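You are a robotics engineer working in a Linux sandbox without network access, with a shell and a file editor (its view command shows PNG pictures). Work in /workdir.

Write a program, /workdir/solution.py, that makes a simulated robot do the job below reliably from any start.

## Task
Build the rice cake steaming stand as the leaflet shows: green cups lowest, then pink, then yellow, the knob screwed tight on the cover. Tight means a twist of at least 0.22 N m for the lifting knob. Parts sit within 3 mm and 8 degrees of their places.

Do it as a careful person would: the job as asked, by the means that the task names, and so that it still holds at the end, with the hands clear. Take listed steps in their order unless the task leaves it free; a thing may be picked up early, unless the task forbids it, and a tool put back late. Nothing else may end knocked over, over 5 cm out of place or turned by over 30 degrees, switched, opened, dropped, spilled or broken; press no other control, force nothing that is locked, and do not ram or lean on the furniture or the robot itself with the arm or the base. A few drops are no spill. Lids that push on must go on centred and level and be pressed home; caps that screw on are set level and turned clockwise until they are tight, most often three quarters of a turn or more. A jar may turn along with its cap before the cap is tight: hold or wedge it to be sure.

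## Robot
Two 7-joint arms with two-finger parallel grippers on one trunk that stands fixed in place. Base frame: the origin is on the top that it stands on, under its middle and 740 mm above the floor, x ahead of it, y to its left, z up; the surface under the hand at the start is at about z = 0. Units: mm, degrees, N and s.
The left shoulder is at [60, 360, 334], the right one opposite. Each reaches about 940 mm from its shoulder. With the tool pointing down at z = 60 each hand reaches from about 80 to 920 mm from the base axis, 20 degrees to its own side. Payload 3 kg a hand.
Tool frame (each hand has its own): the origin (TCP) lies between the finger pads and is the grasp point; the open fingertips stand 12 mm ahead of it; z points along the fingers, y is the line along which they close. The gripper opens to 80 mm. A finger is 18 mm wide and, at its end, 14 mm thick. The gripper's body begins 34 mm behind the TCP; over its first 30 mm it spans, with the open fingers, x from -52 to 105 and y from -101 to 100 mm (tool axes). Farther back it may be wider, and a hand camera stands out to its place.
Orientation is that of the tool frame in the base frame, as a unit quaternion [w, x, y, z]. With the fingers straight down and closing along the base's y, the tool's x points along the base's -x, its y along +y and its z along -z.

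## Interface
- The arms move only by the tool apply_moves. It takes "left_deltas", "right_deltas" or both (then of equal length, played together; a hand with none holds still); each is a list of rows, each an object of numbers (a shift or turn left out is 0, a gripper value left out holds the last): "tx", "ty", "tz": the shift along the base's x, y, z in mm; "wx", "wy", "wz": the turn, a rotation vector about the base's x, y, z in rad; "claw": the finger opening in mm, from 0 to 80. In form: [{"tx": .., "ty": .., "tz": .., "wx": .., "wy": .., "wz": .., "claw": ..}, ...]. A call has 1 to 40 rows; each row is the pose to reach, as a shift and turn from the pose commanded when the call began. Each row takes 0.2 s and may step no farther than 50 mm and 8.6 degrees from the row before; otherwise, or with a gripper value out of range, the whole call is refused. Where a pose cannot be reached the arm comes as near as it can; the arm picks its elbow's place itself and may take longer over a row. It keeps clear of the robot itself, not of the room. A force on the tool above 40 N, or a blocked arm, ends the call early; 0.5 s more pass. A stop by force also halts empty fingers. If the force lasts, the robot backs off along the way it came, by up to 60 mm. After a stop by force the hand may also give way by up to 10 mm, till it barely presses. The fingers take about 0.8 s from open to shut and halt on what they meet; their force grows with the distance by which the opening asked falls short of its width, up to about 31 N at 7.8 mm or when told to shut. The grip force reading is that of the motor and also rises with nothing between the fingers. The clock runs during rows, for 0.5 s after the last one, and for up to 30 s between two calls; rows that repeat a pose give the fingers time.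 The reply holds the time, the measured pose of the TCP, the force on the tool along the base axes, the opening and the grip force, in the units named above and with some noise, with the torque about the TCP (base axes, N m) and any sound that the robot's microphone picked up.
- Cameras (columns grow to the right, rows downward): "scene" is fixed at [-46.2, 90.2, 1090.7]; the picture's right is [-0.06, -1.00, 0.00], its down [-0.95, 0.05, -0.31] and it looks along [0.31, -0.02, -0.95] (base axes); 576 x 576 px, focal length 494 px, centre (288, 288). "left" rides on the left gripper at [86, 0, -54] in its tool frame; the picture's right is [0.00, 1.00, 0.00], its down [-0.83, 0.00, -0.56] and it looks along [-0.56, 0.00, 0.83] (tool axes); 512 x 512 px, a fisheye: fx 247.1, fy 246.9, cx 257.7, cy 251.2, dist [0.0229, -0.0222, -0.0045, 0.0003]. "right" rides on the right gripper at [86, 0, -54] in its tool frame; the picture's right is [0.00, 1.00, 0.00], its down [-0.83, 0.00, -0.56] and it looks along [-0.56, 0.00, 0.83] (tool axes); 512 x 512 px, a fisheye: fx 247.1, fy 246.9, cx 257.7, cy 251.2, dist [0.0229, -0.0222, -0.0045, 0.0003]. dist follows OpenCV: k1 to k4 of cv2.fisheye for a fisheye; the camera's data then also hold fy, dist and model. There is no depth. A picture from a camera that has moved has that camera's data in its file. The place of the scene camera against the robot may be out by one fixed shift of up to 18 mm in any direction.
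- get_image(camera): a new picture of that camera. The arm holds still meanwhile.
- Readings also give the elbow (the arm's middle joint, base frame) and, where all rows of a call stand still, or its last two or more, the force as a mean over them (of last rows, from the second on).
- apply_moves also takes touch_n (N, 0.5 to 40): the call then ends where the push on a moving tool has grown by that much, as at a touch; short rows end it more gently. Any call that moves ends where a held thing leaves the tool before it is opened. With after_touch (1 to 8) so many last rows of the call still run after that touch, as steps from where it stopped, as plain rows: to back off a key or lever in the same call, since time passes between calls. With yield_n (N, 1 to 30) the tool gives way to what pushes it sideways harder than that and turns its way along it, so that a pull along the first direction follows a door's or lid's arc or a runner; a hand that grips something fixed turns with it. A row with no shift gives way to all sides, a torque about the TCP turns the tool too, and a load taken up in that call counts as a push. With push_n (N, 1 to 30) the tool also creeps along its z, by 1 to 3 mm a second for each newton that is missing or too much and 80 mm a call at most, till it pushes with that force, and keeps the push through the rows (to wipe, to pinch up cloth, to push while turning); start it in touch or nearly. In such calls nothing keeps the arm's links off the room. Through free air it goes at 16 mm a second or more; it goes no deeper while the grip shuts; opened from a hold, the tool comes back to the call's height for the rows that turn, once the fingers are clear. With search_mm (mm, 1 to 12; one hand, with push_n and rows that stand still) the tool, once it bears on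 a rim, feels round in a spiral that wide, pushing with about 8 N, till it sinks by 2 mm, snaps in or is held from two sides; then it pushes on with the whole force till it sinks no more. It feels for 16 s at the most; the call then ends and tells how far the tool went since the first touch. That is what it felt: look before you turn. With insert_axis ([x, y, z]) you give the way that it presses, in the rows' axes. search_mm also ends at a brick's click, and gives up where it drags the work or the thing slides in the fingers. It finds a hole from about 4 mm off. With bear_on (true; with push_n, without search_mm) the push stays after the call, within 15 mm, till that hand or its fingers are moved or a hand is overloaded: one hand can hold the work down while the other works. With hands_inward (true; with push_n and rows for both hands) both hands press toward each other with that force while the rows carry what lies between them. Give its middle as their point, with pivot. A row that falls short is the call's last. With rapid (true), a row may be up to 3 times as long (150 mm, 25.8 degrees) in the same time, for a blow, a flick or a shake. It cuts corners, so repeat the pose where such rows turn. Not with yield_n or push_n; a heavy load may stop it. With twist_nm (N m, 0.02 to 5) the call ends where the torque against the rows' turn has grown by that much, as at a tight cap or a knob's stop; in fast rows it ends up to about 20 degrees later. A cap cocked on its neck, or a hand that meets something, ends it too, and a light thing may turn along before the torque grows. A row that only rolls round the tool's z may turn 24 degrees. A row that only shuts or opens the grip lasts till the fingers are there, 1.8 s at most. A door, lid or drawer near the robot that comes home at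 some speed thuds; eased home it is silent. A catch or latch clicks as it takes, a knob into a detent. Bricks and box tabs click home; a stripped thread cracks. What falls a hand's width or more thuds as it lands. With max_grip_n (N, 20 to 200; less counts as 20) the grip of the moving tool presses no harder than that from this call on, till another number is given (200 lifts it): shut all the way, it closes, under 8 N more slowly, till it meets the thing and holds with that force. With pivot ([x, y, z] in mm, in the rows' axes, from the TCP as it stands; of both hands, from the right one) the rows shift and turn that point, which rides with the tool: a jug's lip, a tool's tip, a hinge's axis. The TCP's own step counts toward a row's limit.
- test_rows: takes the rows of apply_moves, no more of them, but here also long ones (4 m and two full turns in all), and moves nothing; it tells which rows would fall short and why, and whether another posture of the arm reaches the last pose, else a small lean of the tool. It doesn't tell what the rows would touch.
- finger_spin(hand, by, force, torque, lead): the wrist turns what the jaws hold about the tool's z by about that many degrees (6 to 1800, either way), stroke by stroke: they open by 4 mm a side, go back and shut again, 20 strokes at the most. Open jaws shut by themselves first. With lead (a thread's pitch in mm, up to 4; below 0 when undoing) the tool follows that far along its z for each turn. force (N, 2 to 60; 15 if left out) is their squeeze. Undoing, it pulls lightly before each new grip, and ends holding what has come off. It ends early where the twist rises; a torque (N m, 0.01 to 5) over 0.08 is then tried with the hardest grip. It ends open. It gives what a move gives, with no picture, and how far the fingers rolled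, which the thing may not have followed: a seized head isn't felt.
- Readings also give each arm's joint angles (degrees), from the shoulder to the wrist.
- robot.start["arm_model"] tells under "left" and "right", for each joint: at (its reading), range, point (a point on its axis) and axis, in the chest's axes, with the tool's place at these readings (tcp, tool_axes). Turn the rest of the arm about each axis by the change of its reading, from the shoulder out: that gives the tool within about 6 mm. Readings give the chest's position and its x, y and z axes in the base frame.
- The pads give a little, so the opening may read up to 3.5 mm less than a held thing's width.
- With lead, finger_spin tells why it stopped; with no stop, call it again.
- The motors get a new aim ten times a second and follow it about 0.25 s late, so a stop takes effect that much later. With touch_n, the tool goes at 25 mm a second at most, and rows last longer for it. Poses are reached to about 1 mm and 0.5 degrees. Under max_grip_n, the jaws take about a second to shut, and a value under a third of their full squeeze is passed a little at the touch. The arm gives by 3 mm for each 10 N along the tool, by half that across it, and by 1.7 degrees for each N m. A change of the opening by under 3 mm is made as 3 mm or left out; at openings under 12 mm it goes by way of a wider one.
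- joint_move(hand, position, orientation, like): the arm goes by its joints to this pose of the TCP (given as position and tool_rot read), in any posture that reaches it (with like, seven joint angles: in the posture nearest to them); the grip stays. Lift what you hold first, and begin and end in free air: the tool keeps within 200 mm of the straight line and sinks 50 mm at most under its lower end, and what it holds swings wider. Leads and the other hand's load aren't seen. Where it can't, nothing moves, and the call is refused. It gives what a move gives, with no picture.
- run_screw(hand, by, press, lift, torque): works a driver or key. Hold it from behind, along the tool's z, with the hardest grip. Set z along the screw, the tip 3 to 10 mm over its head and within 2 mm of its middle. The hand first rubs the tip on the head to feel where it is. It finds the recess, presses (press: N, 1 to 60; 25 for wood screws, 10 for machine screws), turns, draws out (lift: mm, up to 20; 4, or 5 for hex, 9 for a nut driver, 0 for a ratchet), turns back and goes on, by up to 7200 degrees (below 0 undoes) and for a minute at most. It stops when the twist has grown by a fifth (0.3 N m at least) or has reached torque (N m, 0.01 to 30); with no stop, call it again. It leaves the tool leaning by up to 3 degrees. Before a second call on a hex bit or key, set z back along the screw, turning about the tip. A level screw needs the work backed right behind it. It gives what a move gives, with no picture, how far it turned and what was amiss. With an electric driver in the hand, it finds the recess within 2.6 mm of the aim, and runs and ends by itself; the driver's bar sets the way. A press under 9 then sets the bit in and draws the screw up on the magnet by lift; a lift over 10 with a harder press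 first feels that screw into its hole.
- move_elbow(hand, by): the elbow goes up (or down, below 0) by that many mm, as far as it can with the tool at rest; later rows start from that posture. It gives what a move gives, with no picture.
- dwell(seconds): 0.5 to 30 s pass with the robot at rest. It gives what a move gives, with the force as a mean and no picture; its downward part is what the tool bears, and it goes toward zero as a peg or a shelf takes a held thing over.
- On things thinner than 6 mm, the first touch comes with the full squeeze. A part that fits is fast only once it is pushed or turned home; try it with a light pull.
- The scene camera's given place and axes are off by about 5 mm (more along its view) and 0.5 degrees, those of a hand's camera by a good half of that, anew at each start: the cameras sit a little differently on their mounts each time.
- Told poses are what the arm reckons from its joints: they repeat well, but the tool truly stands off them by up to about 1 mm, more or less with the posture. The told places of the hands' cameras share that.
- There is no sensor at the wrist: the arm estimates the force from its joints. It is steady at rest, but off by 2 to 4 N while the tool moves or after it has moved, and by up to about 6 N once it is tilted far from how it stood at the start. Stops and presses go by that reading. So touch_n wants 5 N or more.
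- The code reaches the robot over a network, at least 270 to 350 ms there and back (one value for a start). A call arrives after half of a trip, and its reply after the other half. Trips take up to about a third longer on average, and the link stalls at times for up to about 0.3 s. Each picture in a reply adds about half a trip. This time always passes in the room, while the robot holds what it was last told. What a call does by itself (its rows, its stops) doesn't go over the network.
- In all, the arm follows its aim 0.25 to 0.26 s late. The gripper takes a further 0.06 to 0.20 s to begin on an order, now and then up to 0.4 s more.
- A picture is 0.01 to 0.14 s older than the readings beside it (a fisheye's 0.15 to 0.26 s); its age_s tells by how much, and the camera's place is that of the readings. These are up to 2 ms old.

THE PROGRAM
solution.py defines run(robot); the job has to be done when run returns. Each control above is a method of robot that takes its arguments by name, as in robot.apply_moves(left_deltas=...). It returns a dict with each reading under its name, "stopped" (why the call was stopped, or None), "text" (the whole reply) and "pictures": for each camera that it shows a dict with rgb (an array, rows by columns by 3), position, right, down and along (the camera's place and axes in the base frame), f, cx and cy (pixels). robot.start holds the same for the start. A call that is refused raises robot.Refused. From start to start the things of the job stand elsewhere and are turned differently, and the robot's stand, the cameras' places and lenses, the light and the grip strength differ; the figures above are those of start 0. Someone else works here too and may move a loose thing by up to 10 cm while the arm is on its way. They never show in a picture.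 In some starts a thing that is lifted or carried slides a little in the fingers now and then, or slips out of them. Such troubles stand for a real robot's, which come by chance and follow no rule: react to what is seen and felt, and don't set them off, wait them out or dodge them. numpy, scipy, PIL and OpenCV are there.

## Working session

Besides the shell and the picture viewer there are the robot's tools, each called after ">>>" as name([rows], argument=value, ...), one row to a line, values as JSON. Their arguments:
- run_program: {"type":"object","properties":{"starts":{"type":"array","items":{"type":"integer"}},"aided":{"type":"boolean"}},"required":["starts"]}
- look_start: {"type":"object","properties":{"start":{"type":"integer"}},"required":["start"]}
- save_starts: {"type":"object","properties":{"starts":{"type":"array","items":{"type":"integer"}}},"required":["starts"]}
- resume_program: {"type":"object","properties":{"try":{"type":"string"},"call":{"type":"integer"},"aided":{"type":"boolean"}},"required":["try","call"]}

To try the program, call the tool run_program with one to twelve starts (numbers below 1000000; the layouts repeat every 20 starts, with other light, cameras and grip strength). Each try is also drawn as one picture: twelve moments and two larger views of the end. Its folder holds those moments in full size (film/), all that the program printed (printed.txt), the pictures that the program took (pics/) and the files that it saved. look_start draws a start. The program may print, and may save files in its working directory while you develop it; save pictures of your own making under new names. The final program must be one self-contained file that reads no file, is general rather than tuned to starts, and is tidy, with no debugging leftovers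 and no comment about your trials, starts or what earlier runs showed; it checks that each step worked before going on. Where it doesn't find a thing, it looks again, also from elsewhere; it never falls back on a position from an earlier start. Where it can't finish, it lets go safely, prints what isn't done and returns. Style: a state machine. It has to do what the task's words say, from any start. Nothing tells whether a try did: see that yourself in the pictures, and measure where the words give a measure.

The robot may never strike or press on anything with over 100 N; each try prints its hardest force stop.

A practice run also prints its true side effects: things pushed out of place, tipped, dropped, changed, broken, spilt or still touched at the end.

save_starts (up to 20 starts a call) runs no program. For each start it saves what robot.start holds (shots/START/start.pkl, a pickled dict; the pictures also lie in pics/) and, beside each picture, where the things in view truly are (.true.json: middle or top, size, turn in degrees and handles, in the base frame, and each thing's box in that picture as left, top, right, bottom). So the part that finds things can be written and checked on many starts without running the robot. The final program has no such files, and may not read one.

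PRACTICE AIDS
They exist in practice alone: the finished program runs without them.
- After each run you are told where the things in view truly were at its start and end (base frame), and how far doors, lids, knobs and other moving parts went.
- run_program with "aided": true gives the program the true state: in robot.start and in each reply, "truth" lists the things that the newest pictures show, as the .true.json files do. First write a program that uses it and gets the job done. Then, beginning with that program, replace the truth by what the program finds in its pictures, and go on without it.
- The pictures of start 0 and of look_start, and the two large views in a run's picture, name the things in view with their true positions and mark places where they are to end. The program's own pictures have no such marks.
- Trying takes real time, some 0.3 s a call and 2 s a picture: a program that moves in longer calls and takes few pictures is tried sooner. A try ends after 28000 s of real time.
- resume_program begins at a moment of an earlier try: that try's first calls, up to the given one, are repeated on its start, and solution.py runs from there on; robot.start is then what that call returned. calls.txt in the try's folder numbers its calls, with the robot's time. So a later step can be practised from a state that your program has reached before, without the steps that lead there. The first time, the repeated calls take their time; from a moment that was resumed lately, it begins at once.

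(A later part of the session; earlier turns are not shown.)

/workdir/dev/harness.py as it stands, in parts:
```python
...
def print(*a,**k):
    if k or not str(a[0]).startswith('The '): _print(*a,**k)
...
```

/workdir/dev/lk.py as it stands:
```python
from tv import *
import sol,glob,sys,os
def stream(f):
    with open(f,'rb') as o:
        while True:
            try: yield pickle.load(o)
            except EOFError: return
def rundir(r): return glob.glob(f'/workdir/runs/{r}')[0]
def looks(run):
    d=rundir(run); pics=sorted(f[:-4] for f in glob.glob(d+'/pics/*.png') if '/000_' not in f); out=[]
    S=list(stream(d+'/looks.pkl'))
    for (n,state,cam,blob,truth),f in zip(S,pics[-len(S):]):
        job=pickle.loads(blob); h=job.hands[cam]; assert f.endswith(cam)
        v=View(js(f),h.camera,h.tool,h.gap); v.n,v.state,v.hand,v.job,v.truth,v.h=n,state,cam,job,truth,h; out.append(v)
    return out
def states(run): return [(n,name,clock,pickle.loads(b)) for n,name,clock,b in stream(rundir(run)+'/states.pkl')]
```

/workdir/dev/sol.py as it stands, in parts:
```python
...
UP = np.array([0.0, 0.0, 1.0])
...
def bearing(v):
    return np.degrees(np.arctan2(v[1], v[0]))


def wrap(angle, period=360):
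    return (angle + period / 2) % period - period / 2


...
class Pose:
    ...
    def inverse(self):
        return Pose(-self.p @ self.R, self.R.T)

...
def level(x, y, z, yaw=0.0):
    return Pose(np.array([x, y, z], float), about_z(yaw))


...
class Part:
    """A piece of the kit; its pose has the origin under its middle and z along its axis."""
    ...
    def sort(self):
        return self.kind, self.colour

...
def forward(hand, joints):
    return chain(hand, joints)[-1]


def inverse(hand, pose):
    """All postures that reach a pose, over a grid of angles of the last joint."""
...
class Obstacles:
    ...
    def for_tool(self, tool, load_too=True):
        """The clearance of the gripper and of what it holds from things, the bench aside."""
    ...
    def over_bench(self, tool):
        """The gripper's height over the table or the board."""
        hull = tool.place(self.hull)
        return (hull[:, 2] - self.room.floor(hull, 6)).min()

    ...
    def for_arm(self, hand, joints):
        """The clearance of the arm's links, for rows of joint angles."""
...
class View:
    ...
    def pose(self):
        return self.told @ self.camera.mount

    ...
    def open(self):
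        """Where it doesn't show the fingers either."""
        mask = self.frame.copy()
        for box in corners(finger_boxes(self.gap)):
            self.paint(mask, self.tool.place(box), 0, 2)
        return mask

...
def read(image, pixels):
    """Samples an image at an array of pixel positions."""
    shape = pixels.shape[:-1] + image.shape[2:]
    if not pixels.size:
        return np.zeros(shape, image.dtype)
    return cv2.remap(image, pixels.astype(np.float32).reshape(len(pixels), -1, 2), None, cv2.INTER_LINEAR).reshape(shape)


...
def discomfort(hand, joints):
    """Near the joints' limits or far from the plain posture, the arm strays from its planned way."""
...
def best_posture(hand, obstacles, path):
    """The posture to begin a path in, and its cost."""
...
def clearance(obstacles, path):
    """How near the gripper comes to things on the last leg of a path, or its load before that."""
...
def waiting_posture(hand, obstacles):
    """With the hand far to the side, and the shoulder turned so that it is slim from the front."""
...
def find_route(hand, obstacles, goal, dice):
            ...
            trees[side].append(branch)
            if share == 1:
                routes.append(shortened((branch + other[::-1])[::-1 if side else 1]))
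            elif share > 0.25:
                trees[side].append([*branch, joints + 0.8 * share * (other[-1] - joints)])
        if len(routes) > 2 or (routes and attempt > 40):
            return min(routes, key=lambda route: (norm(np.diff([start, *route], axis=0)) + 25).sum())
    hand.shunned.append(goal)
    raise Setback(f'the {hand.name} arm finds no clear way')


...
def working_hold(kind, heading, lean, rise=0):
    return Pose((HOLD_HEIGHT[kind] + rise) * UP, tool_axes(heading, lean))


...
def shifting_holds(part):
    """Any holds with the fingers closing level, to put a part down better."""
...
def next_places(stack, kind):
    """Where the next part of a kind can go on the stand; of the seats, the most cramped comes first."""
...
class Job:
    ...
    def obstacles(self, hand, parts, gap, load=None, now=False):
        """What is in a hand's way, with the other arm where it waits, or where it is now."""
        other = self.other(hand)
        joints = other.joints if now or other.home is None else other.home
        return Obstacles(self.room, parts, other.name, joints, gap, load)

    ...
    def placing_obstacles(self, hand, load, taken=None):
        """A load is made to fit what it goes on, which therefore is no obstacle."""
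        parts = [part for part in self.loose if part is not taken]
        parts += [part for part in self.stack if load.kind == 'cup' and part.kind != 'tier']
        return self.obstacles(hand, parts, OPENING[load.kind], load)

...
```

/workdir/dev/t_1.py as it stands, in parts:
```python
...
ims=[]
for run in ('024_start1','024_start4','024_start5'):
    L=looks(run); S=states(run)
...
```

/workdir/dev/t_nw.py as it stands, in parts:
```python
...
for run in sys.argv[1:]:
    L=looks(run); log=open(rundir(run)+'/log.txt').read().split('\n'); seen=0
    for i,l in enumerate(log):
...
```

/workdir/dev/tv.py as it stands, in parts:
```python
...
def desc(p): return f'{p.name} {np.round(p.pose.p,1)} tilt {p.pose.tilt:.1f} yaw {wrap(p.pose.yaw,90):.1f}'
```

```bash
cd /workdir/dev; cat > t_r.py <<'E'
from lk import *
import time
class Stop(Exception): pass
cases=[]
_fr=sol.find_route
def grab(hand,obstacles,goal,dice):
    cases.append((tag,hand,obstacles,goal)); raise Stop
sol.find_route=grab
for run in ('024_start7','024_start5'):
    S=states(run); log=open(rundir(run)+'/log.txt').read().split('\n'); k=-1
    for l in log:
        if l.startswith('--- '): k+=1
        if 'no clear way' in l:
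            n,name,clock,job=S[k]; tag=(run[-1],n,name)
            if name=='inspect':
                job.park=lambda hand:None
                h=job.hands['left']; h.readings['left_joint angles']=h.home
            try: getattr(job,name)()
            except Stop: pass
            except Exception as e: print(tag,repr(e)); continue
            t,h,ob,goal=cases[-1]; e=[Pose(*forward(h.name,q)) for q in (h.joints,goal)]
            print(t,h.name,np.round(h.joints).astype(int).tolist(),'->',np.round(goal).astype(int).tolist(),[np.round(x.p).astype(int).tolist() for x in e],
              [(round(ob.for_tool(x)),round(float(ob.for_arm(h.name,q))),round(float(discomfort(h,q[None])[0]))) for x,q in zip(e,(h.joints,goal))])
pickle.dump(cases,open('/tmp/routes.pkl','wb'))
E
python3 t_r.py | sed "s/, /,/g; s/'//g"
```

```text
(7,75,carry) right [40,19,6,139,-4,11,0] -> [33,65,58,80,-54,79,-169] [[429,24,102],[272,284,100]] [(50,121,8),(9,1,70)]
(7,76,carry) right [40,19,6,139,-4,11,0] -> [33,65,58,80,-54,79,-169] [[429,25,102],[272,284,100]] [(50,121,8),(9,1,320)]
(7,76,carry) right [40,19,6,139,-4,11,0] -> [33,65,58,80,-54,79,-169] [[429,25,102],[272,284,100]] [(50,121,8),(9,1,570)]
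(7,76,carry) right [40,19,6,139,-4,11,0] -> [33,65,58,80,-54,79,-169] [[429,25,102],[272,284,100]] [(50,121,8),(9,1,820)]
(7,193,carry) left [-11,8,44,151,-4,35,-162] -> [-7,-4,6,160,-152,-27,63] [[373,134,101],[270,283,144]] [(31,77,4),(11,15,452)]
(7,194,carry) left [-11,7,44,151,-3,35,-162] -> [90,-30,-67,163,141,-28,-204] [[372,134,103],[270,283,144]] [(31,79,4),(7,9,453)]
(7,194,carry) left [-11,7,44,151,-3,35,-162] -> [-7,-4,6,160,-152,-27,63] [[372,134,103],[270,283,144]] [(31,79,4),(11,15,702)]
(7,194,carry) left [-11,7,44,151,-3,35,-162] -> [90,-30,-67,163,141,-28,-204] [[372,134,103],[270,283,144]] [(31,79,4),(7,9,703)]
(7,194,carry) left [-11,7,44,151,-3,35,-162] -> [-7,-4,6,160,-152,-27,63] [[372,134,103],[270,283,144]] [(31,79,4),(11,15,952)]
(7,194,carry) left [-11,7,44,151,-3,35,-162] -> [90,-30,-67,163,141,-28,-204] [[372,134,103],[270,283,144]] [(31,79,4),(7,9,953)]
(7,209,approach) left [1,-5,-1,161,-152,-26,64] -> [-10,-45,-50,140,-34,75,29] [[272,282,144],[197,736,359]] [(12,13,1176),(198,182,17)]
(7,209,survey) left [1,-5,-1,161,-152,-26,64] -> [-6,-10,-31,127,-9,71,-20] [[272,282,144],[421,658,330]] [(12,13,1176),(199,195,0)]
(7,209,survey) left [1,-5,-1,161,-152,-26,64] -> [-4,2,-25,114,-16,79,-46] [[272,282,144],[479,656,343]] [(12,13,1176),(149,140,0)]
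(7,209,survey) left [1,-5,-1,161,-152,-26,64] -> [-20,-14,-10,133,-6,71,-18] [[272,282,144],[425,593,330]] [(12,13,1176),(239,173,0)]
(7,209,survey) left [1,-5,-1,161,-152,-26,64] -> [-13,-4,-13,122,4,71,27] [[272,282,144],[510,562,330]] [(12,13,1176),(120,146,0)]
(7,209,survey) left [1,-5,-1,161,-152,-26,64] -> [-15,-38,-19,157,-13,58,-4] [[272,282,144],[347,553,303]] [(12,13,1176),(131,111,19)]
(7,209,survey) left [1,-5,-1,161,-152,-26,64] -> [-13,-14,-32,132,-19,63,-72] [[272,282,144],[366,723,330]] [(12,13,1176),(185,188,0)]
(7,209,survey) left [1,-5,-1,161,-152,-26,64] -> [1,-27,-31,148,-17,55,4] [[272,282,144],[409,571,303]] [(12,13,1176),(193,161,0)]
(7,209,survey) left [1,-5,-1,161,-152,-26,64] -> [-60,-24,31,138,15,73,6] [[272,282,144],[422,526,330]] [(12,13,1176),(203,89,0)]
(7,209,survey) left [1,-5,-1,161,-152,-26,64] -> [-19,3,-18,113,-16,80,-45] [[272,282,144],[439,711,343]] [(12,13,1176),(136,162,0)]
(5,65,inspect) right [-13,-43,-48,140,-32,74,28] -> [40,10,20,158,159,-29,-5] [[196,-736,359],[187,-240,102]] [(198,183,15),(27,20,523)]
(5,75,inspect) right [-13,-43,-48,140,-32,74,27] -> [120,20,-71,159,-160,-29,-57] [[197,-736,359],[180,-243,103]] [(198,183,15),(22,13,533)]
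```

```bash
cd /workdir/dev; cat > t_s7.py <<'E'
from lk import *
S=states('024_start7')
job=[j for n,name,c,j in S if name=='choose'][0]
for h in job.hands.values():
    h.home=waiting_posture(h,job.obstacles(h,[],80)); h.readings[h.name+'_joint angles']=h.home; h.shunned=[]
base=job.stack[0]; job.loose=[]
for z in (36,80,124):
    job.stack=[base]+[Part('tier',level(305,250,q)) for q in range(36,z+1,44)]
    place=next_places(job.stack,'cup')[0]; inward=bearing(base.pose.p-place.p)
    for h in job.hands.values():
        for lean in (-20,-10,0,5,12,22):
            load=Part('cup',working_hold('cup',0,lean).inverse(),'green'); ob=job.placing_obstacles(h,load); o=[]
            for off in range(-180,180,8):
                tool=place@working_hold('cup',inward+off,lean)+10*UP; path=[tool+35*UP,tool]
                g=clearance(ob,path)
                if g>4:
                    q,c=best_posture(h,ob,path)
                    if c<250: o.append((c+100*max(0,1-g/14)**2,off,g,q,float(ob.for_arm(h.name,q))))
            o.sort(key=lambda x:x[0])
            if o: print(z,h.name,lean,*[f'off{x[1]} c{x[0]:.0f} g{x[2]:.0f} a{x[4]:.0f} {np.round(x[3]).astype(int).tolist()}'.replace(', ',',') for x in o[:2]],sep=' | ')
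E
python3 t_s7.py
```

```text
36 | right | -10 | off148 c165 g7 a6 [30,66,62,83,-61,78,-1] | off140 c176 g6 a7 [30,66,62,83,-59,78,6]
36 | right | 12 | off-52 c182 g7 a3 [33,65,58,80,-54,78,-165] | off-44 c195 g6 a4 [30,70,65,80,-62,83,-170]
80 | right | -10 | off140 c136 g11 a2 [34,56,55,84,-48,76,2] | off132 c153 g7 a4 [34,56,55,83,-46,76,9]
80 | right | 0 | off148 c134 g4 a8 [40,42,38,96,-31,53,-13] | off-156 c139 g4 a8 [40,42,38,96,-31,53,-69]
80 | right | 5 | off44 c152 g4 a4 [40,42,38,96,-38,53,96]
80 | right | 12 | off-52 c178 g7 a8 [31,63,62,80,-53,83,-165] | off-44 c191 g6 a9 [29,68,69,80,-62,87,-170]
124 | right | -20 | off124 c205 g9 a18 [34,77,83,65,-68,108,20]
124 | right | -10 | off124 c141 g6 a17 [36,50,51,83,-38,77,13]
124 | right | 0 | off172 c72 g17 a30 [28,47,56,94,-43,63,-31] | off-180 c72 g19 a30 [28,47,56,94,-43,63,-39]
124 | right | 5 | off164 c54 g15 a33 [31,41,48,98,-32,53,-29] | off-180 c56 g14 a33 [31,41,48,97,-31,54,-46]
124 | right | 12 | off156 c56 g9 a29 [40,32,34,105,-15,39,-32] | off172 c57 g9 a32 [39,34,35,103,-13,43,-50]
124 | right | 22 | off-60 c247 g6 a20 [35,79,84,61,-69,111,-157]
```

```bash
cd /workdir/dev; cat > t_y.py <<'E'
from lk import *
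S=states('024_start4')
job=[j for n,name,c,j in S if name=='choose' and n==534][0]
print([desc(p) for p in job.loose], job.room.board)
part=[p for p in job.loose if p.kind=='cup'][0]; print(part.pose.axis,bearing(part.pose.axis),part.middle)
for h in job.hands.values():
    ob=job.obstacles(h,[p for p in job.parts if p is not part],56)
    for o in shifting_holds(part):
        t=o.path[-1]; g=clearance(ob,o.path); q,c=best_posture(h,ob,o.path) if g>0 else (None,-1)
        n=len(inverse(h.name,t))
        if o.cost<600: print(h.name[0],round(bearing(-t.R[:,0]*np.sign(-t.R[2,2]))),round(np.degrees(np.arcsin(t.R[2,0]))),'c%.0f g%.1f b%.1f n%d s%.0f'%(o.cost,g,ob.over_bench(t),n,c),end=' | ')
    print()
E
python3 t_y.py | cut -c1-2500
```

```text
['cover [492.2 189.5  14. ] tilt 0.0 yaw -4.1', 'yellow cup [ 234.8 -376.    10.9] tilt 52.8 yaw -3.1', 'knob [501.2  29.4  14. ] tilt 0.0 yaw 0.0'] [374.  45.]
[-0.05285322 -0.79430532  0.60521533] -93.80685955824086 [ 234.04411942 -387.9194215    20.02237011]
l -94 50 c47 g-2.6 b12.0 n0 s-1 | l -94 50 c83 g-2.1 b18.0 n0 s-1 | l -94 46 c47 g-3.6 b11.8 n0 s-1 | l -94 46 c83 g-3.1 b17.8 n0 s-1 | l -94 42 c47 g-4.6 b11.7 n0 s-1 | l -94 42 c83 g-4.2 b17.7 n0 s-1 | l -94 38 c47 g-5.5 b11.7 n0 s-1 | l -94 38 c83 g-5.2 b17.7 n0 s-1 | l -94 34 c47 g-6.4 b11.7 n0 s-1 | l -94 34 c83 g-6.1 b17.7 n0 s-1 | l -94 30 c47 g-7.2 b11.8 n0 s-1 | l -94 30 c83 g-7.4 b17.8 n0 s-1 | l -94 26 c47 g-8.6 b11.9 n0 s-1 | l -94 26 c83 g-8.8 b17.9 n0 s-1 | l -94 22 c47 g-9.7 b12.2 n0 s-1 | l -94 22 c83 g-9.9 b18.2 n0 s-1 | l -94 18 c54 g-12.1 b12.5 n0 s-1 | l -94 18 c90 g-12.2 b18.5 n0 s-1 | l -94 14 c68 g-15.1 b12.8 n0 s-1 | l -94 14 c104 g-15.2 b18.8 n0 s-1 | l -94 10 c82 g-17.2 b13.3 n0 s-1 | l -94 10 c118 g-17.3 b19.3 n0 s-1 | l -94 6 c536 g-18.1 b13.8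 n52 s-1 | l -94 6 c572 g-18.3 b19.8 n54 s-1 | l -94 2 c532 g-17.9 b14.3 n67 s-1 | l -94 2 c568 g-18.1 b20.3 n73 s-1 | l -94 -2 c530 g-16.5 b14.3 n79 s-1 | l -94 -2 c566 g-16.9 b20.3 n79 s-1 | l -94 -6 c534 g-14.0 b13.8 n90 s-1 | l -94 -6 c570 g-14.6 b19.8 n90 s-1 | l -94 -10 c538 g-12.4 b13.3 n97 s-1 | l -94 -10 c574 g-12.5 b19.3 n98 s-1 | l -94 -14 c542 g-15.4 b12.8 n103 s-1 | l -94 -14 c578 g-15.4 b18.8 n104 s-1 | l -94 -18 c546 g-17.3 b12.5 n115 s-1 | l -94 -18 c582 g-17.4 b18.5 n115 s-1 | l -94 -22 c550 g-18.1 b12.2 n123 s-1 | l -94 -22 c586 g-18.3 b18.2 n126 s-1 | l -94 -26 c554 g-17.8 b8.4 n137 s-1 | l -94 -26 c590 g-18.1 b14.4 n140 s-1 | l -94 -30 c558 g-16.3 b0.5 n154 s-1 | l -94 -30 c594 g-16.7 b6.5 n157 s-1 | l 86 50 c578 g-10.5 b-0.3 n714 s-1 | l 86 46 c574 g-11.0 b4.4 n578 s-1 | l 86 42 c570 g-11.1 b9.1 n376 s-1 | l 86 38 c566 g-10.9 b11.7 n197 s-1 | l 86 34 c562 g-13.7 b11.7 n154 s-1 | l 86 34 c598 g-14.4 b17.7 n154 s-1 | l 86 30 c558 g-16.3 b11.8 n121 s-1 | l 86 30 c594 g-16.7 b17.8 n122 s-1 | l 86 26 c554 g-17.8 b11.9 n92 s-1 | l 86 26 c590 g-18.1 b17.9 n92 s-1 | l 86 22 c550 g-18.1 b12.2 n76 s-1 | l 86 22 c586 g-18.3 b18.2 n76 s-1 | l 86 18 c546 g-17.3 b12.5 n71 s-1 | l 86 18 c582 g-17.4 b18.5 n71 s-1 | l 86 14 c542 g-15.4 b12.8 n64 s-1 | l 86 14 c578 g-15.4 b18.8 n64 s-1 | l 86 10 c99 g-12.4 b13.3 n59 s-1 | l 86 10 c135 g-12.5 b19.3 n60 s-1 | l 86 6 c81 g-14.0 b13.8 n56 s-1 | l 86 6 c117 g-14.6 b19.8 n56 s-1 | l 86 2 c63 g-16.5 b14.3 n55 s-1 | l 86 2 c99 g-16.9 b20.3 n55 s-1 | l 86 -2 c47 g-17.9 b14.3 n51 s-1 | l 86 -2 c83 g-18.1 b20.3 n55 s-1 | l 86 -6 c47 g-18.1 b13.8 n46 s-1 | l 86 -6 c83 g-18.3 b19.8 n46 s-1 | l 86 -10 c47 g-17.2 b13.3 n0 s-1 | l 86 -10 c83 g-17.3 b19.
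r -94 50 c47 g-2.6 b12.0 n209 s-1 | r -94 50 c83 g-2.1 b18.0 n211 s-1 | r -94 46 c47 g-3.6 b11.8 n211 s-1 | r -94 46 c83 g-3.1 b17.8 n184 s-1 | r -94 42 c47 g-4.6 b11.7 n206 s-1 | r -94 42 c83 g-4.2 b17.7 n189 s-1 | r -94 38 c47 g-5.5 b11.7 n207 s-1 | r -94 38 c83 g-5.2 b17.7 n189 s-1 | r -94 34 c47 g-6.4 b11.7 n199 s-1 | r -94 34 c83 g-6.1 b17.7 n178 s-1 | r -94 30 c47 g-7.2 b11.8 n196 s-1 | r -94 30 c83 g-7.4 b17.8 n196 s-1 | r -94 26 c47 g-8.6 b11.9 n219 s-1 | r -94 26 c83 g-8.8 b17.9 n216 s-1 | r -94 22 c47 g-9.7 b12.2 n242 s-1 | r -94 22 c83 g-9.9 b18.2 n241 s-1 | r -94 18 c54 g-12.1 b12.5 n279 s-1 | r -94 18 c90 g-12.2 b18.5 n261 s-1 | r -94 14 c68 g-15.1 b12.8 n304 s-1 | r -94 14 c104 g-15.2 b18.8 n271 s-1 | r -94 10 c82 g-17.2 b13.3 n299 s-1 | r -94 10 c118 g-17.3 b19.3 n290 s-1 | r -94 6 c536 g-18.1 b13.8 n247 s-1 | r -94 6 c572 g-18.3 b19.8 n241 s-1 | r -94 2 c532 g-17.9 b14.3 n192 s-1 | r -94 2 c568 g-18.1 b20.3 n173 s-1 | r -94 -2 c530 g-16.5 b14.3 n193 s-1 | r -94 -2 c566 g-16.9 b20.3 n178 s-1 | r -94 -6 c534 g-14.0 b13.8 n229 s-1 | r -94 -6 c570 g-14.6 b19.8 n224 s-1 | r -94 -10 c538 g-12.4 b13.3 n276 s-1 | r -94 -10 c574 g-12.5 b19.3 n274 s-1 | r -94 -14 c542 g-15.4 b12.8 n296 s-1 | r -94 -14 c578 g-15.4 b18.8 n300 s-1 | r -94 -18 c546 g-17.3 b12.5 n320 s-1 | r -94 -18 c582 g-17.4 b18.5 n312 s-1 | r -94 -22 c550 g-18.1 b12.2 n336 s-1 | r -94 -22 c586 g-18.3 b18.2 n332 s-1 | r -94 -26 c554 g-17.8 b8.4 n370 s-1 | r -94 -26 c590 g-18.1 b14.4 n310 s-1 | r -94 -30 c558 g-16.3 b0.5 n277 s-1 | r -94 -30 c594 g-16.7 b6.5 n274 s-1 | r 86 50 c578 g-10.5 b-0.3 n220 s-1 | r 86 46 c574 g-11.0 b4.4 n209 s-1 | r 86 42 c570 g-11.1 b9.1 n210 s-1 | r 86 38 c566 g-10.9 b11.7 n214 s-1 | r 86 34 c562 g-13.7 b11.7 n248 s-1 | r 86 34 c598 g-14.4 b17.7 n240 s-1 | r 86 30 c558 g-16.3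 b11.8 n271 s-1 | r 86 30 c594 g-16.7 b17.8 n266 s-1 | r 86 26 c554 g-17.8 b11.9 n356 s-1 | r 86 26 c590 g-18.1 b17.9 n296 s-1 | r 86 22 c550 g-18.1 b12.2 n314 s-1 | r 86 22 c586 g-18.3 b18.2 n308 s-1 | r 86 18 c546 g-17.3 b12.5 n288 s-1 | r 86 18 c582 g-17.4 b18.5 n280 s-1 | r 86 14 c542 g-15.4 b12.8 n254 s-1 | r 86 14 c578 g-15.4 b18.8 n256 s-1 | r 86 10 c99 g-12.4 b13.3 n220 s-1 | r 86 10 c135 g-12.5 b19.3 n218 s-1 | r 86 6 c81 g-14.0 b13.8 n163 s-1 | r 86 6 c117 g-14.6 b19.8 n158 s-1 | r 86 2 c63 g-16.5 b14.3 n160 s-1 | r 86 2 c99 g-16.9 b20.3 n145 s-1 | r 86 -2 c47 g-17.9 b14.3 n159 s-1 | r 86 -2 c83 g-18.1 b20.3 n140 s-1 | r 86 -6 c47 g-18.1 b13.8 n185 s-1 | r 86 -6 c83 g-18.3 b19.
```

```bash
cd /workdir/dev; cat > t_5.py <<'E'
from lk import *
for s in (0,1,2,3,4,5,6,7,9):
    L=looks(f'024_start{s}'); last=None; o=[]
    for v in L:
        t=[x for x in v.truth if 'tier' in x['name'] and abs(x['centre'][2]-58)<2]
        if t:
            now=np.array([*t[0]['centre'][:2],wrap(t[0]['yaw'],90)])
            if last is None or np.abs(now-last).max()>=2: o.append(f'{v.n}{v.state[:4]}:{len(v.job.stack)} {now.astype(int).tolist()}'); last=now
    print(s,*o)
E
python3 t_5.py
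```

```text
0 68rele:1 [305, 100, -1] 451rele:17 [305, 102, -1] 520revi:18 [307, 103, -6]
1 64rele:1 [305, 50, -2]
2 64rele:1 [305, -50, 0]
3 65rele:1 [305, 50, -1]
4 66rele:1 [305, 50, 0] 177rele:5 [305, 56, -3]
5 65rele:1 [305, -150, 1] 651revi:18 [306, -154, -15]
6 69rele:1 [305, 100, 0]
7 67rele:1 [305, 250, 0]
9 64rele:1 [305, -51, -1] 201carr:4 [305, -50, -3]
```

```bash
cd /workdir/dev; for s in 5 0; do ./lg 024_start$s | grep -A400 -m1 -e "--- straddle" | tail -32 | grep -E "wz|claw|---" | sed -E "s/\[[-0-9,]+,(-?[0-9]+)\] g/q\1 g/; s/'//g; s/ apply//; s/stopped in row ([0-9]+).*/STOP\1/" | cut -c1-150 | tail -22; done
```

```text
629 1254s l {claw: 48.0} -> [304.9,-152.4,214.0] q-175 g 48.1 F [0.1,0.9,-0.8] T -0.06
--- tighten @629 step 18
630 1257s l {wx: -0.01,wy: -0.01,wz: 4.18} -> [304.4,-150.8,209.6] q54 g 48.1 F [0.4,0.1,-1.7] T -0.15
632 1260s l {claw: 0.0} -> [303.3,-151.4,214.7] q54 g 32.1 F [0.2,-3.0,-2.1] T -0.11
633 1265s l {wx: 0.02,wy: 0.01,wz: -3.84} -> [305.6,-152.8,214.0] q-156 g 32.1 F [2.6,0.5,10.4] T 0.0
634 1268s l {wz: -0.35} -> [305.1,-153.0,213.9] q-174 g 32.1 F [3.9,-4.4,9.0] T 0.03
635 1270s l {claw: 48.0} -> [305.1,-153.1,213.9] q-174 g 48.1 F [0.9,0.1,-0.7] T -0.1
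--- tighten @635 step 18
636 1273s l {wx: -0.03,wy: 0.04,wz: 4.18} -> [304.2,-151.4,208.9] q54 g 48.1 F [0.2,-0.1,-1.0] T -0.11
638 1275s l {claw: 0.0} -> [302.7,-150.9,214.3] q53 g 32.0 F [-0.4,-3.1,-0.5] T -0.09
639 1277s l {wy: 0.02,wz: -3.84} -> [302.8,-150.2,214.1] q30 g 32.0 F [-0.3,1.5,0.4] T -0.19 STOP4
640 1279s l {wz: -0.35} -> [304.7,-151.2,214.0] q12 g 32.1 F [2.1,2.3,8.0] T 0.5
641 1281s l {claw: 48.0} -> [304.7,-151.2,214.0] q12 g 48.1 F [-0.4,0.8,-1.4] T -0.03
--- tighten @641 step 18
642 1282s l {wz: 0.92} -> [302.9,-150.8,209.1] q63 g 48.1 F [-0.6,0.1,-1.6] T -0.12
644 1285s l {claw: 0.0} -> [303.7,-151.6,214.9] q62 g 32.0 F [-0.4,-4.2,-3.0] T -0.22
645 1286s l {wz: -3.84} -> [302.8,-151.0,214.3] q59 g 32.1 F [-0.2,2.9,-0.9] T -0.18 STOP2
646 1289s l {wz: -0.35} -> [304.1,-152.8,213.9] q41 g 32.1 F [1.4,-3.1,8.8] T 0.19
647 1291s l {claw: 48.0} -> [304.0,-152.8,213.8] q41 g 48.1 F [0.2,0.0,-0.4] T -0.09
--- review @647 step 18
649 1293s l {tx: 0.1,ty: -1.4,tz: 5.1,wz: 0.01} -> [302.9,-152.8,264.2] q38 g 48.1 F [-0.4,0.6,-2.5] T -0.12
--- finish @651 step 18
497 922s r {claw: 48.0} -> [305.7,102.9,213.8] q85 g 48.2 F [-0.2,0.0,-0.7] T 0.11
--- tighten @497 step 18
498 925s r {wx: -0.02,wz: 4.19} -> [306.4,102.8,209.4] q-152 g 48.2 F [0.3,0.3,0.9] T -0.07
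500 927s r {claw: 0.0} -> [306.0,102.4,214.3] q-153 g 32.2 F [0.1,2.1,-0.2] T -0.02
501 933s r {wx: -0.01,wy: -0.01,wz: -3.84} -> [306.7,102.6,213.9] q65 g 32.2 F [-2.3,0.8,8.0] T -0.14
502 936s r {wz: -0.35} -> [306.6,102.5,213.8] q84 g 32.2 F [-2.9,0.8,10.5] T 0.18
503 938s r {claw: 48.0} -> [306.7,102.4,213.8] q84 g 48.2 F [-0.7,0.6,0.0] T 0.03
--- tighten @503 step 18
504 941s r {wx: 0.02,wy: -0.01,wz: 4.18} -> [306.5,102.0,209.0] q-152 g 48.2 F [0.4,0.8,0.8] T 0.03
506 944s r {claw: 0.0} -> [306.2,102.5,214.3] q-152 g 32.2 F [-0.7,1.9,0.4] T 0.0
507 945s r {wx: -0.01,wy: -0.01,wz: -3.84} -> [306.2,102.5,214.3] q-134 g 32.2 F [-1.1,0.2,0.7] T -0.18 STOP3
508 948s r {wz: -0.35} -> [306.4,102.7,214.1] q-115 g 32.2 F [-1.1,-3.0,10.7] T 0.61
509 950s r {claw: 48.0} -> [306.4,102.7,214.0] q-115 g 48.2 F [0.0,1.1,0.6] T 0.01
--- tighten @509 step 18
510 951s r {wz: 0.7} -> [306.4,102.9,210.8] q-154 g 48.2 F [0.2,-0.4,1.6] T -0.08
512 954s r {claw: 0.0} -> [305.6,102.0,214.7] q-154 g 32.2 F [-2.6,-0.9,1.2] T 0.05
513 956s r {wx: -0.01,wz: -3.84} -> [306.6,102.2,214.2] q-150 g 32.2 F [-0.6,-1.5,0.1] T -0.05 STOP2
514 958s r {wz: -0.35} -> [306.8,103.1,213.7] q-132 g 32.2 F [1.6,-1.9,11.6] T 0.6
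515 960s r {claw: 48.0} -> [306.8,103.1,213.6] q-132 g 48.2 F [0.4,0.4,0.4] T 0.05
--- review @515 step 18
517 963s r {tx: 0.7,ty: 0.5,tz: 4.0,wz: 0.02} -> [306.3,102.7,263.6] q-136 g 48.2 F [-0.1,1.1,-0.9] T -0.02
--- finish @520 step 18
```

```bash
cd /workdir/dev; cat > t_tw.py <<'E'
from lk import *
for run in sorted(glob.glob('/workdir/runs/0[12]*')):
    if not os.path.exists(run+'/states.pkl'): continue
    try: S=states(os.path.basename(run))
    except Exception: continue
    j=S[-1][3]
    if getattr(j,'twists',None): print(run[-11:],np.round(j.twists,2).tolist())
E
python3 t_tw.py; ./lg 024_start6 | grep -A400 -m1 -e "--- straddle" | tail -24 | grep -E "wz|claw" | sed -E "s/\[[-0-9,]+,(-?[0-9]+)\] g/q\1 g/; s/'//g; s/ apply//; s/stopped in row ([0-9]+).*/STOP\1/" | cut -c1-150 | tail -11;  ./lg 024_start2 | grep -A400 -m1 -e "--- straddle" | tail -24 | grep -E "wz|claw" | sed -E "s/\[[-0-9,]+,(-?[0-9]+)\] g/q\1 g/; s/'//g; s/ apply//; s/stopped in row ([0-9]+).*/STOP\1/" | cut -c1-150 | tail -11
```

```text
023_start19 [-0.06, 0.03, 0.02, 0.03, 0.02, 0.03, 0.03, 0.02, 0.0, 0.14, 0.42, 0.42]
/024_start0 [-0.17, 0.01, -0.02, 0.04, 0.01, 0.0, 0.01, 0.15, 0.6, 0.55]
/024_start2 [0.02, 0.03, 0.04, 0.02, -0.01, 0.04, -0.02, 0.15, 0.31, 0.33]
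/024_start5 [0.04, 0.02, 0.01, 0.04, 0.03, 0.03, 0.0, 0.13, 0.53, 0.28]
/024_start6 [0.02, 0.01, 0.04, 0.03, 0.04, 0.04, 0.01, -0.01, 0.42, 0.52]
485 954s r {wx: -0.03,wy: 0.01,wz: 4.18} -> [303.7,100.2,208.5] q-153 g 48.1 F [-0.5,0.3,-1.2] T -0.04
487 956s r {claw: 0.0} -> [304.0,99.7,215.0] q-153 g 32.2 F [0.5,0.3,-0.9] T -0.14
488 960s r {wx: -0.01,wz: -3.84} -> [304.4,101.2,214.6] q-50 g 32.2 F [0.3,-2.3,-0.7] T -0.39 STOP10
489 962s r {wz: -0.35} -> [304.3,102.0,214.5] q-31 g 32.2 F [-2.8,-1.3,10.4] T 0.34
490 964s r {claw: 48.0} -> [304.2,102.0,214.5] q-31 g 48.1 F [-0.1,-0.4,-0.3] T -0.08
491 966s r {wy: -0.02,wz: 2.16} -> [304.4,101.7,209.2] q-153 g 48.1 F [0.8,-0.5,-1.3] T -0.09
493 969s r {claw: 0.0} -> [303.6,99.9,214.7] q-154 g 32.2 F [-1.9,1.3,-1.7] T -0.09
494 970s r {wx: -0.01,wy: 0.01,wz: -3.84} -> [304.4,99.0,214.9] q-151 g 32.2 F [-0.7,-2.0,-0.3] T -0.14 STOP2
495 973s r {wz: -0.35} -> [304.6,100.8,214.5] q-132 g 32.2 F [-2.2,-2.5,8.4] T 0.29
496 975s r {claw: 48.0} -> [304.6,100.8,214.5] q-132 g 48.1 F [0.2,-0.8,-1.3] T -0.23
498 978s r {tx: 0.9,ty: 1.3,tz: 4.0,wz: 0.02} -> [304.6,101.1,264.6] q-136 g 48.1 F [-1.2,-0.5,-1.2] T -0.32
446 865s r {wx: 0.01,wy: 0.01,wz: 4.18} -> [304.2,-49.2,209.1] q-144 g 48.3 F [1.1,-0.2,0.8] T -0.02
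448 868s r {claw: 0.0} -> [305.0,-49.6,214.5] q-144 g 32.4 F [0.8,-0.2,-1.1] T -0.09
449 869s r {wy: -0.02,wz: -3.84} -> [305.5,-49.4,214.3] q-124 g 32.4 F [0.3,0.2,-1.5] T -0.17 STOP3
450 872s r {wz: -0.35} -> [305.9,-49.6,213.6] q-106 g 32.4 F [1.6,-6.7,9.4] T 0.32
451 874s r {claw: 48.0} -> [305.8,-49.8,213.5] q-106 g 48.6 F [0.9,-1.9,0.6] T 0.01
452 875s r {wx: -0.01,wz: 0.86} -> [305.5,-49.3,209.6] q-152 g 48.6 F [-1.3,-1.0,-1.2] T 0.09
454 878s r {claw: 0.0} -> [304.4,-49.9,214.1] q-153 g 32.4 F [-1.1,0.7,-1.2] T 0.06
455 879s r {wx: -0.01,wy: -0.01,wz: -3.84} -> [304.9,-49.7,213.7] q-150 g 32.4 F [-0.6,-1.8,-0.4] T -0.13 STOP2
456 882s r {wz: -0.35} -> [306.3,-49.7,212.0] q-132 g 32.4 F [3.2,-4.4,8.2] T 0.46
457 884s r {claw: 48.0} -> [306.3,-49.8,211.9] q-131 g 47.5 F [0.4,-0.8,-0.8] T 0.13
459 886s r {tx: 2.1,ty: 0.4,tz: 4.6,wz: 0.01} -> [306.4,-49.5,262.5] q-132 g 47.5 F [0.1,-1.3,-1.4] T 0.09
```

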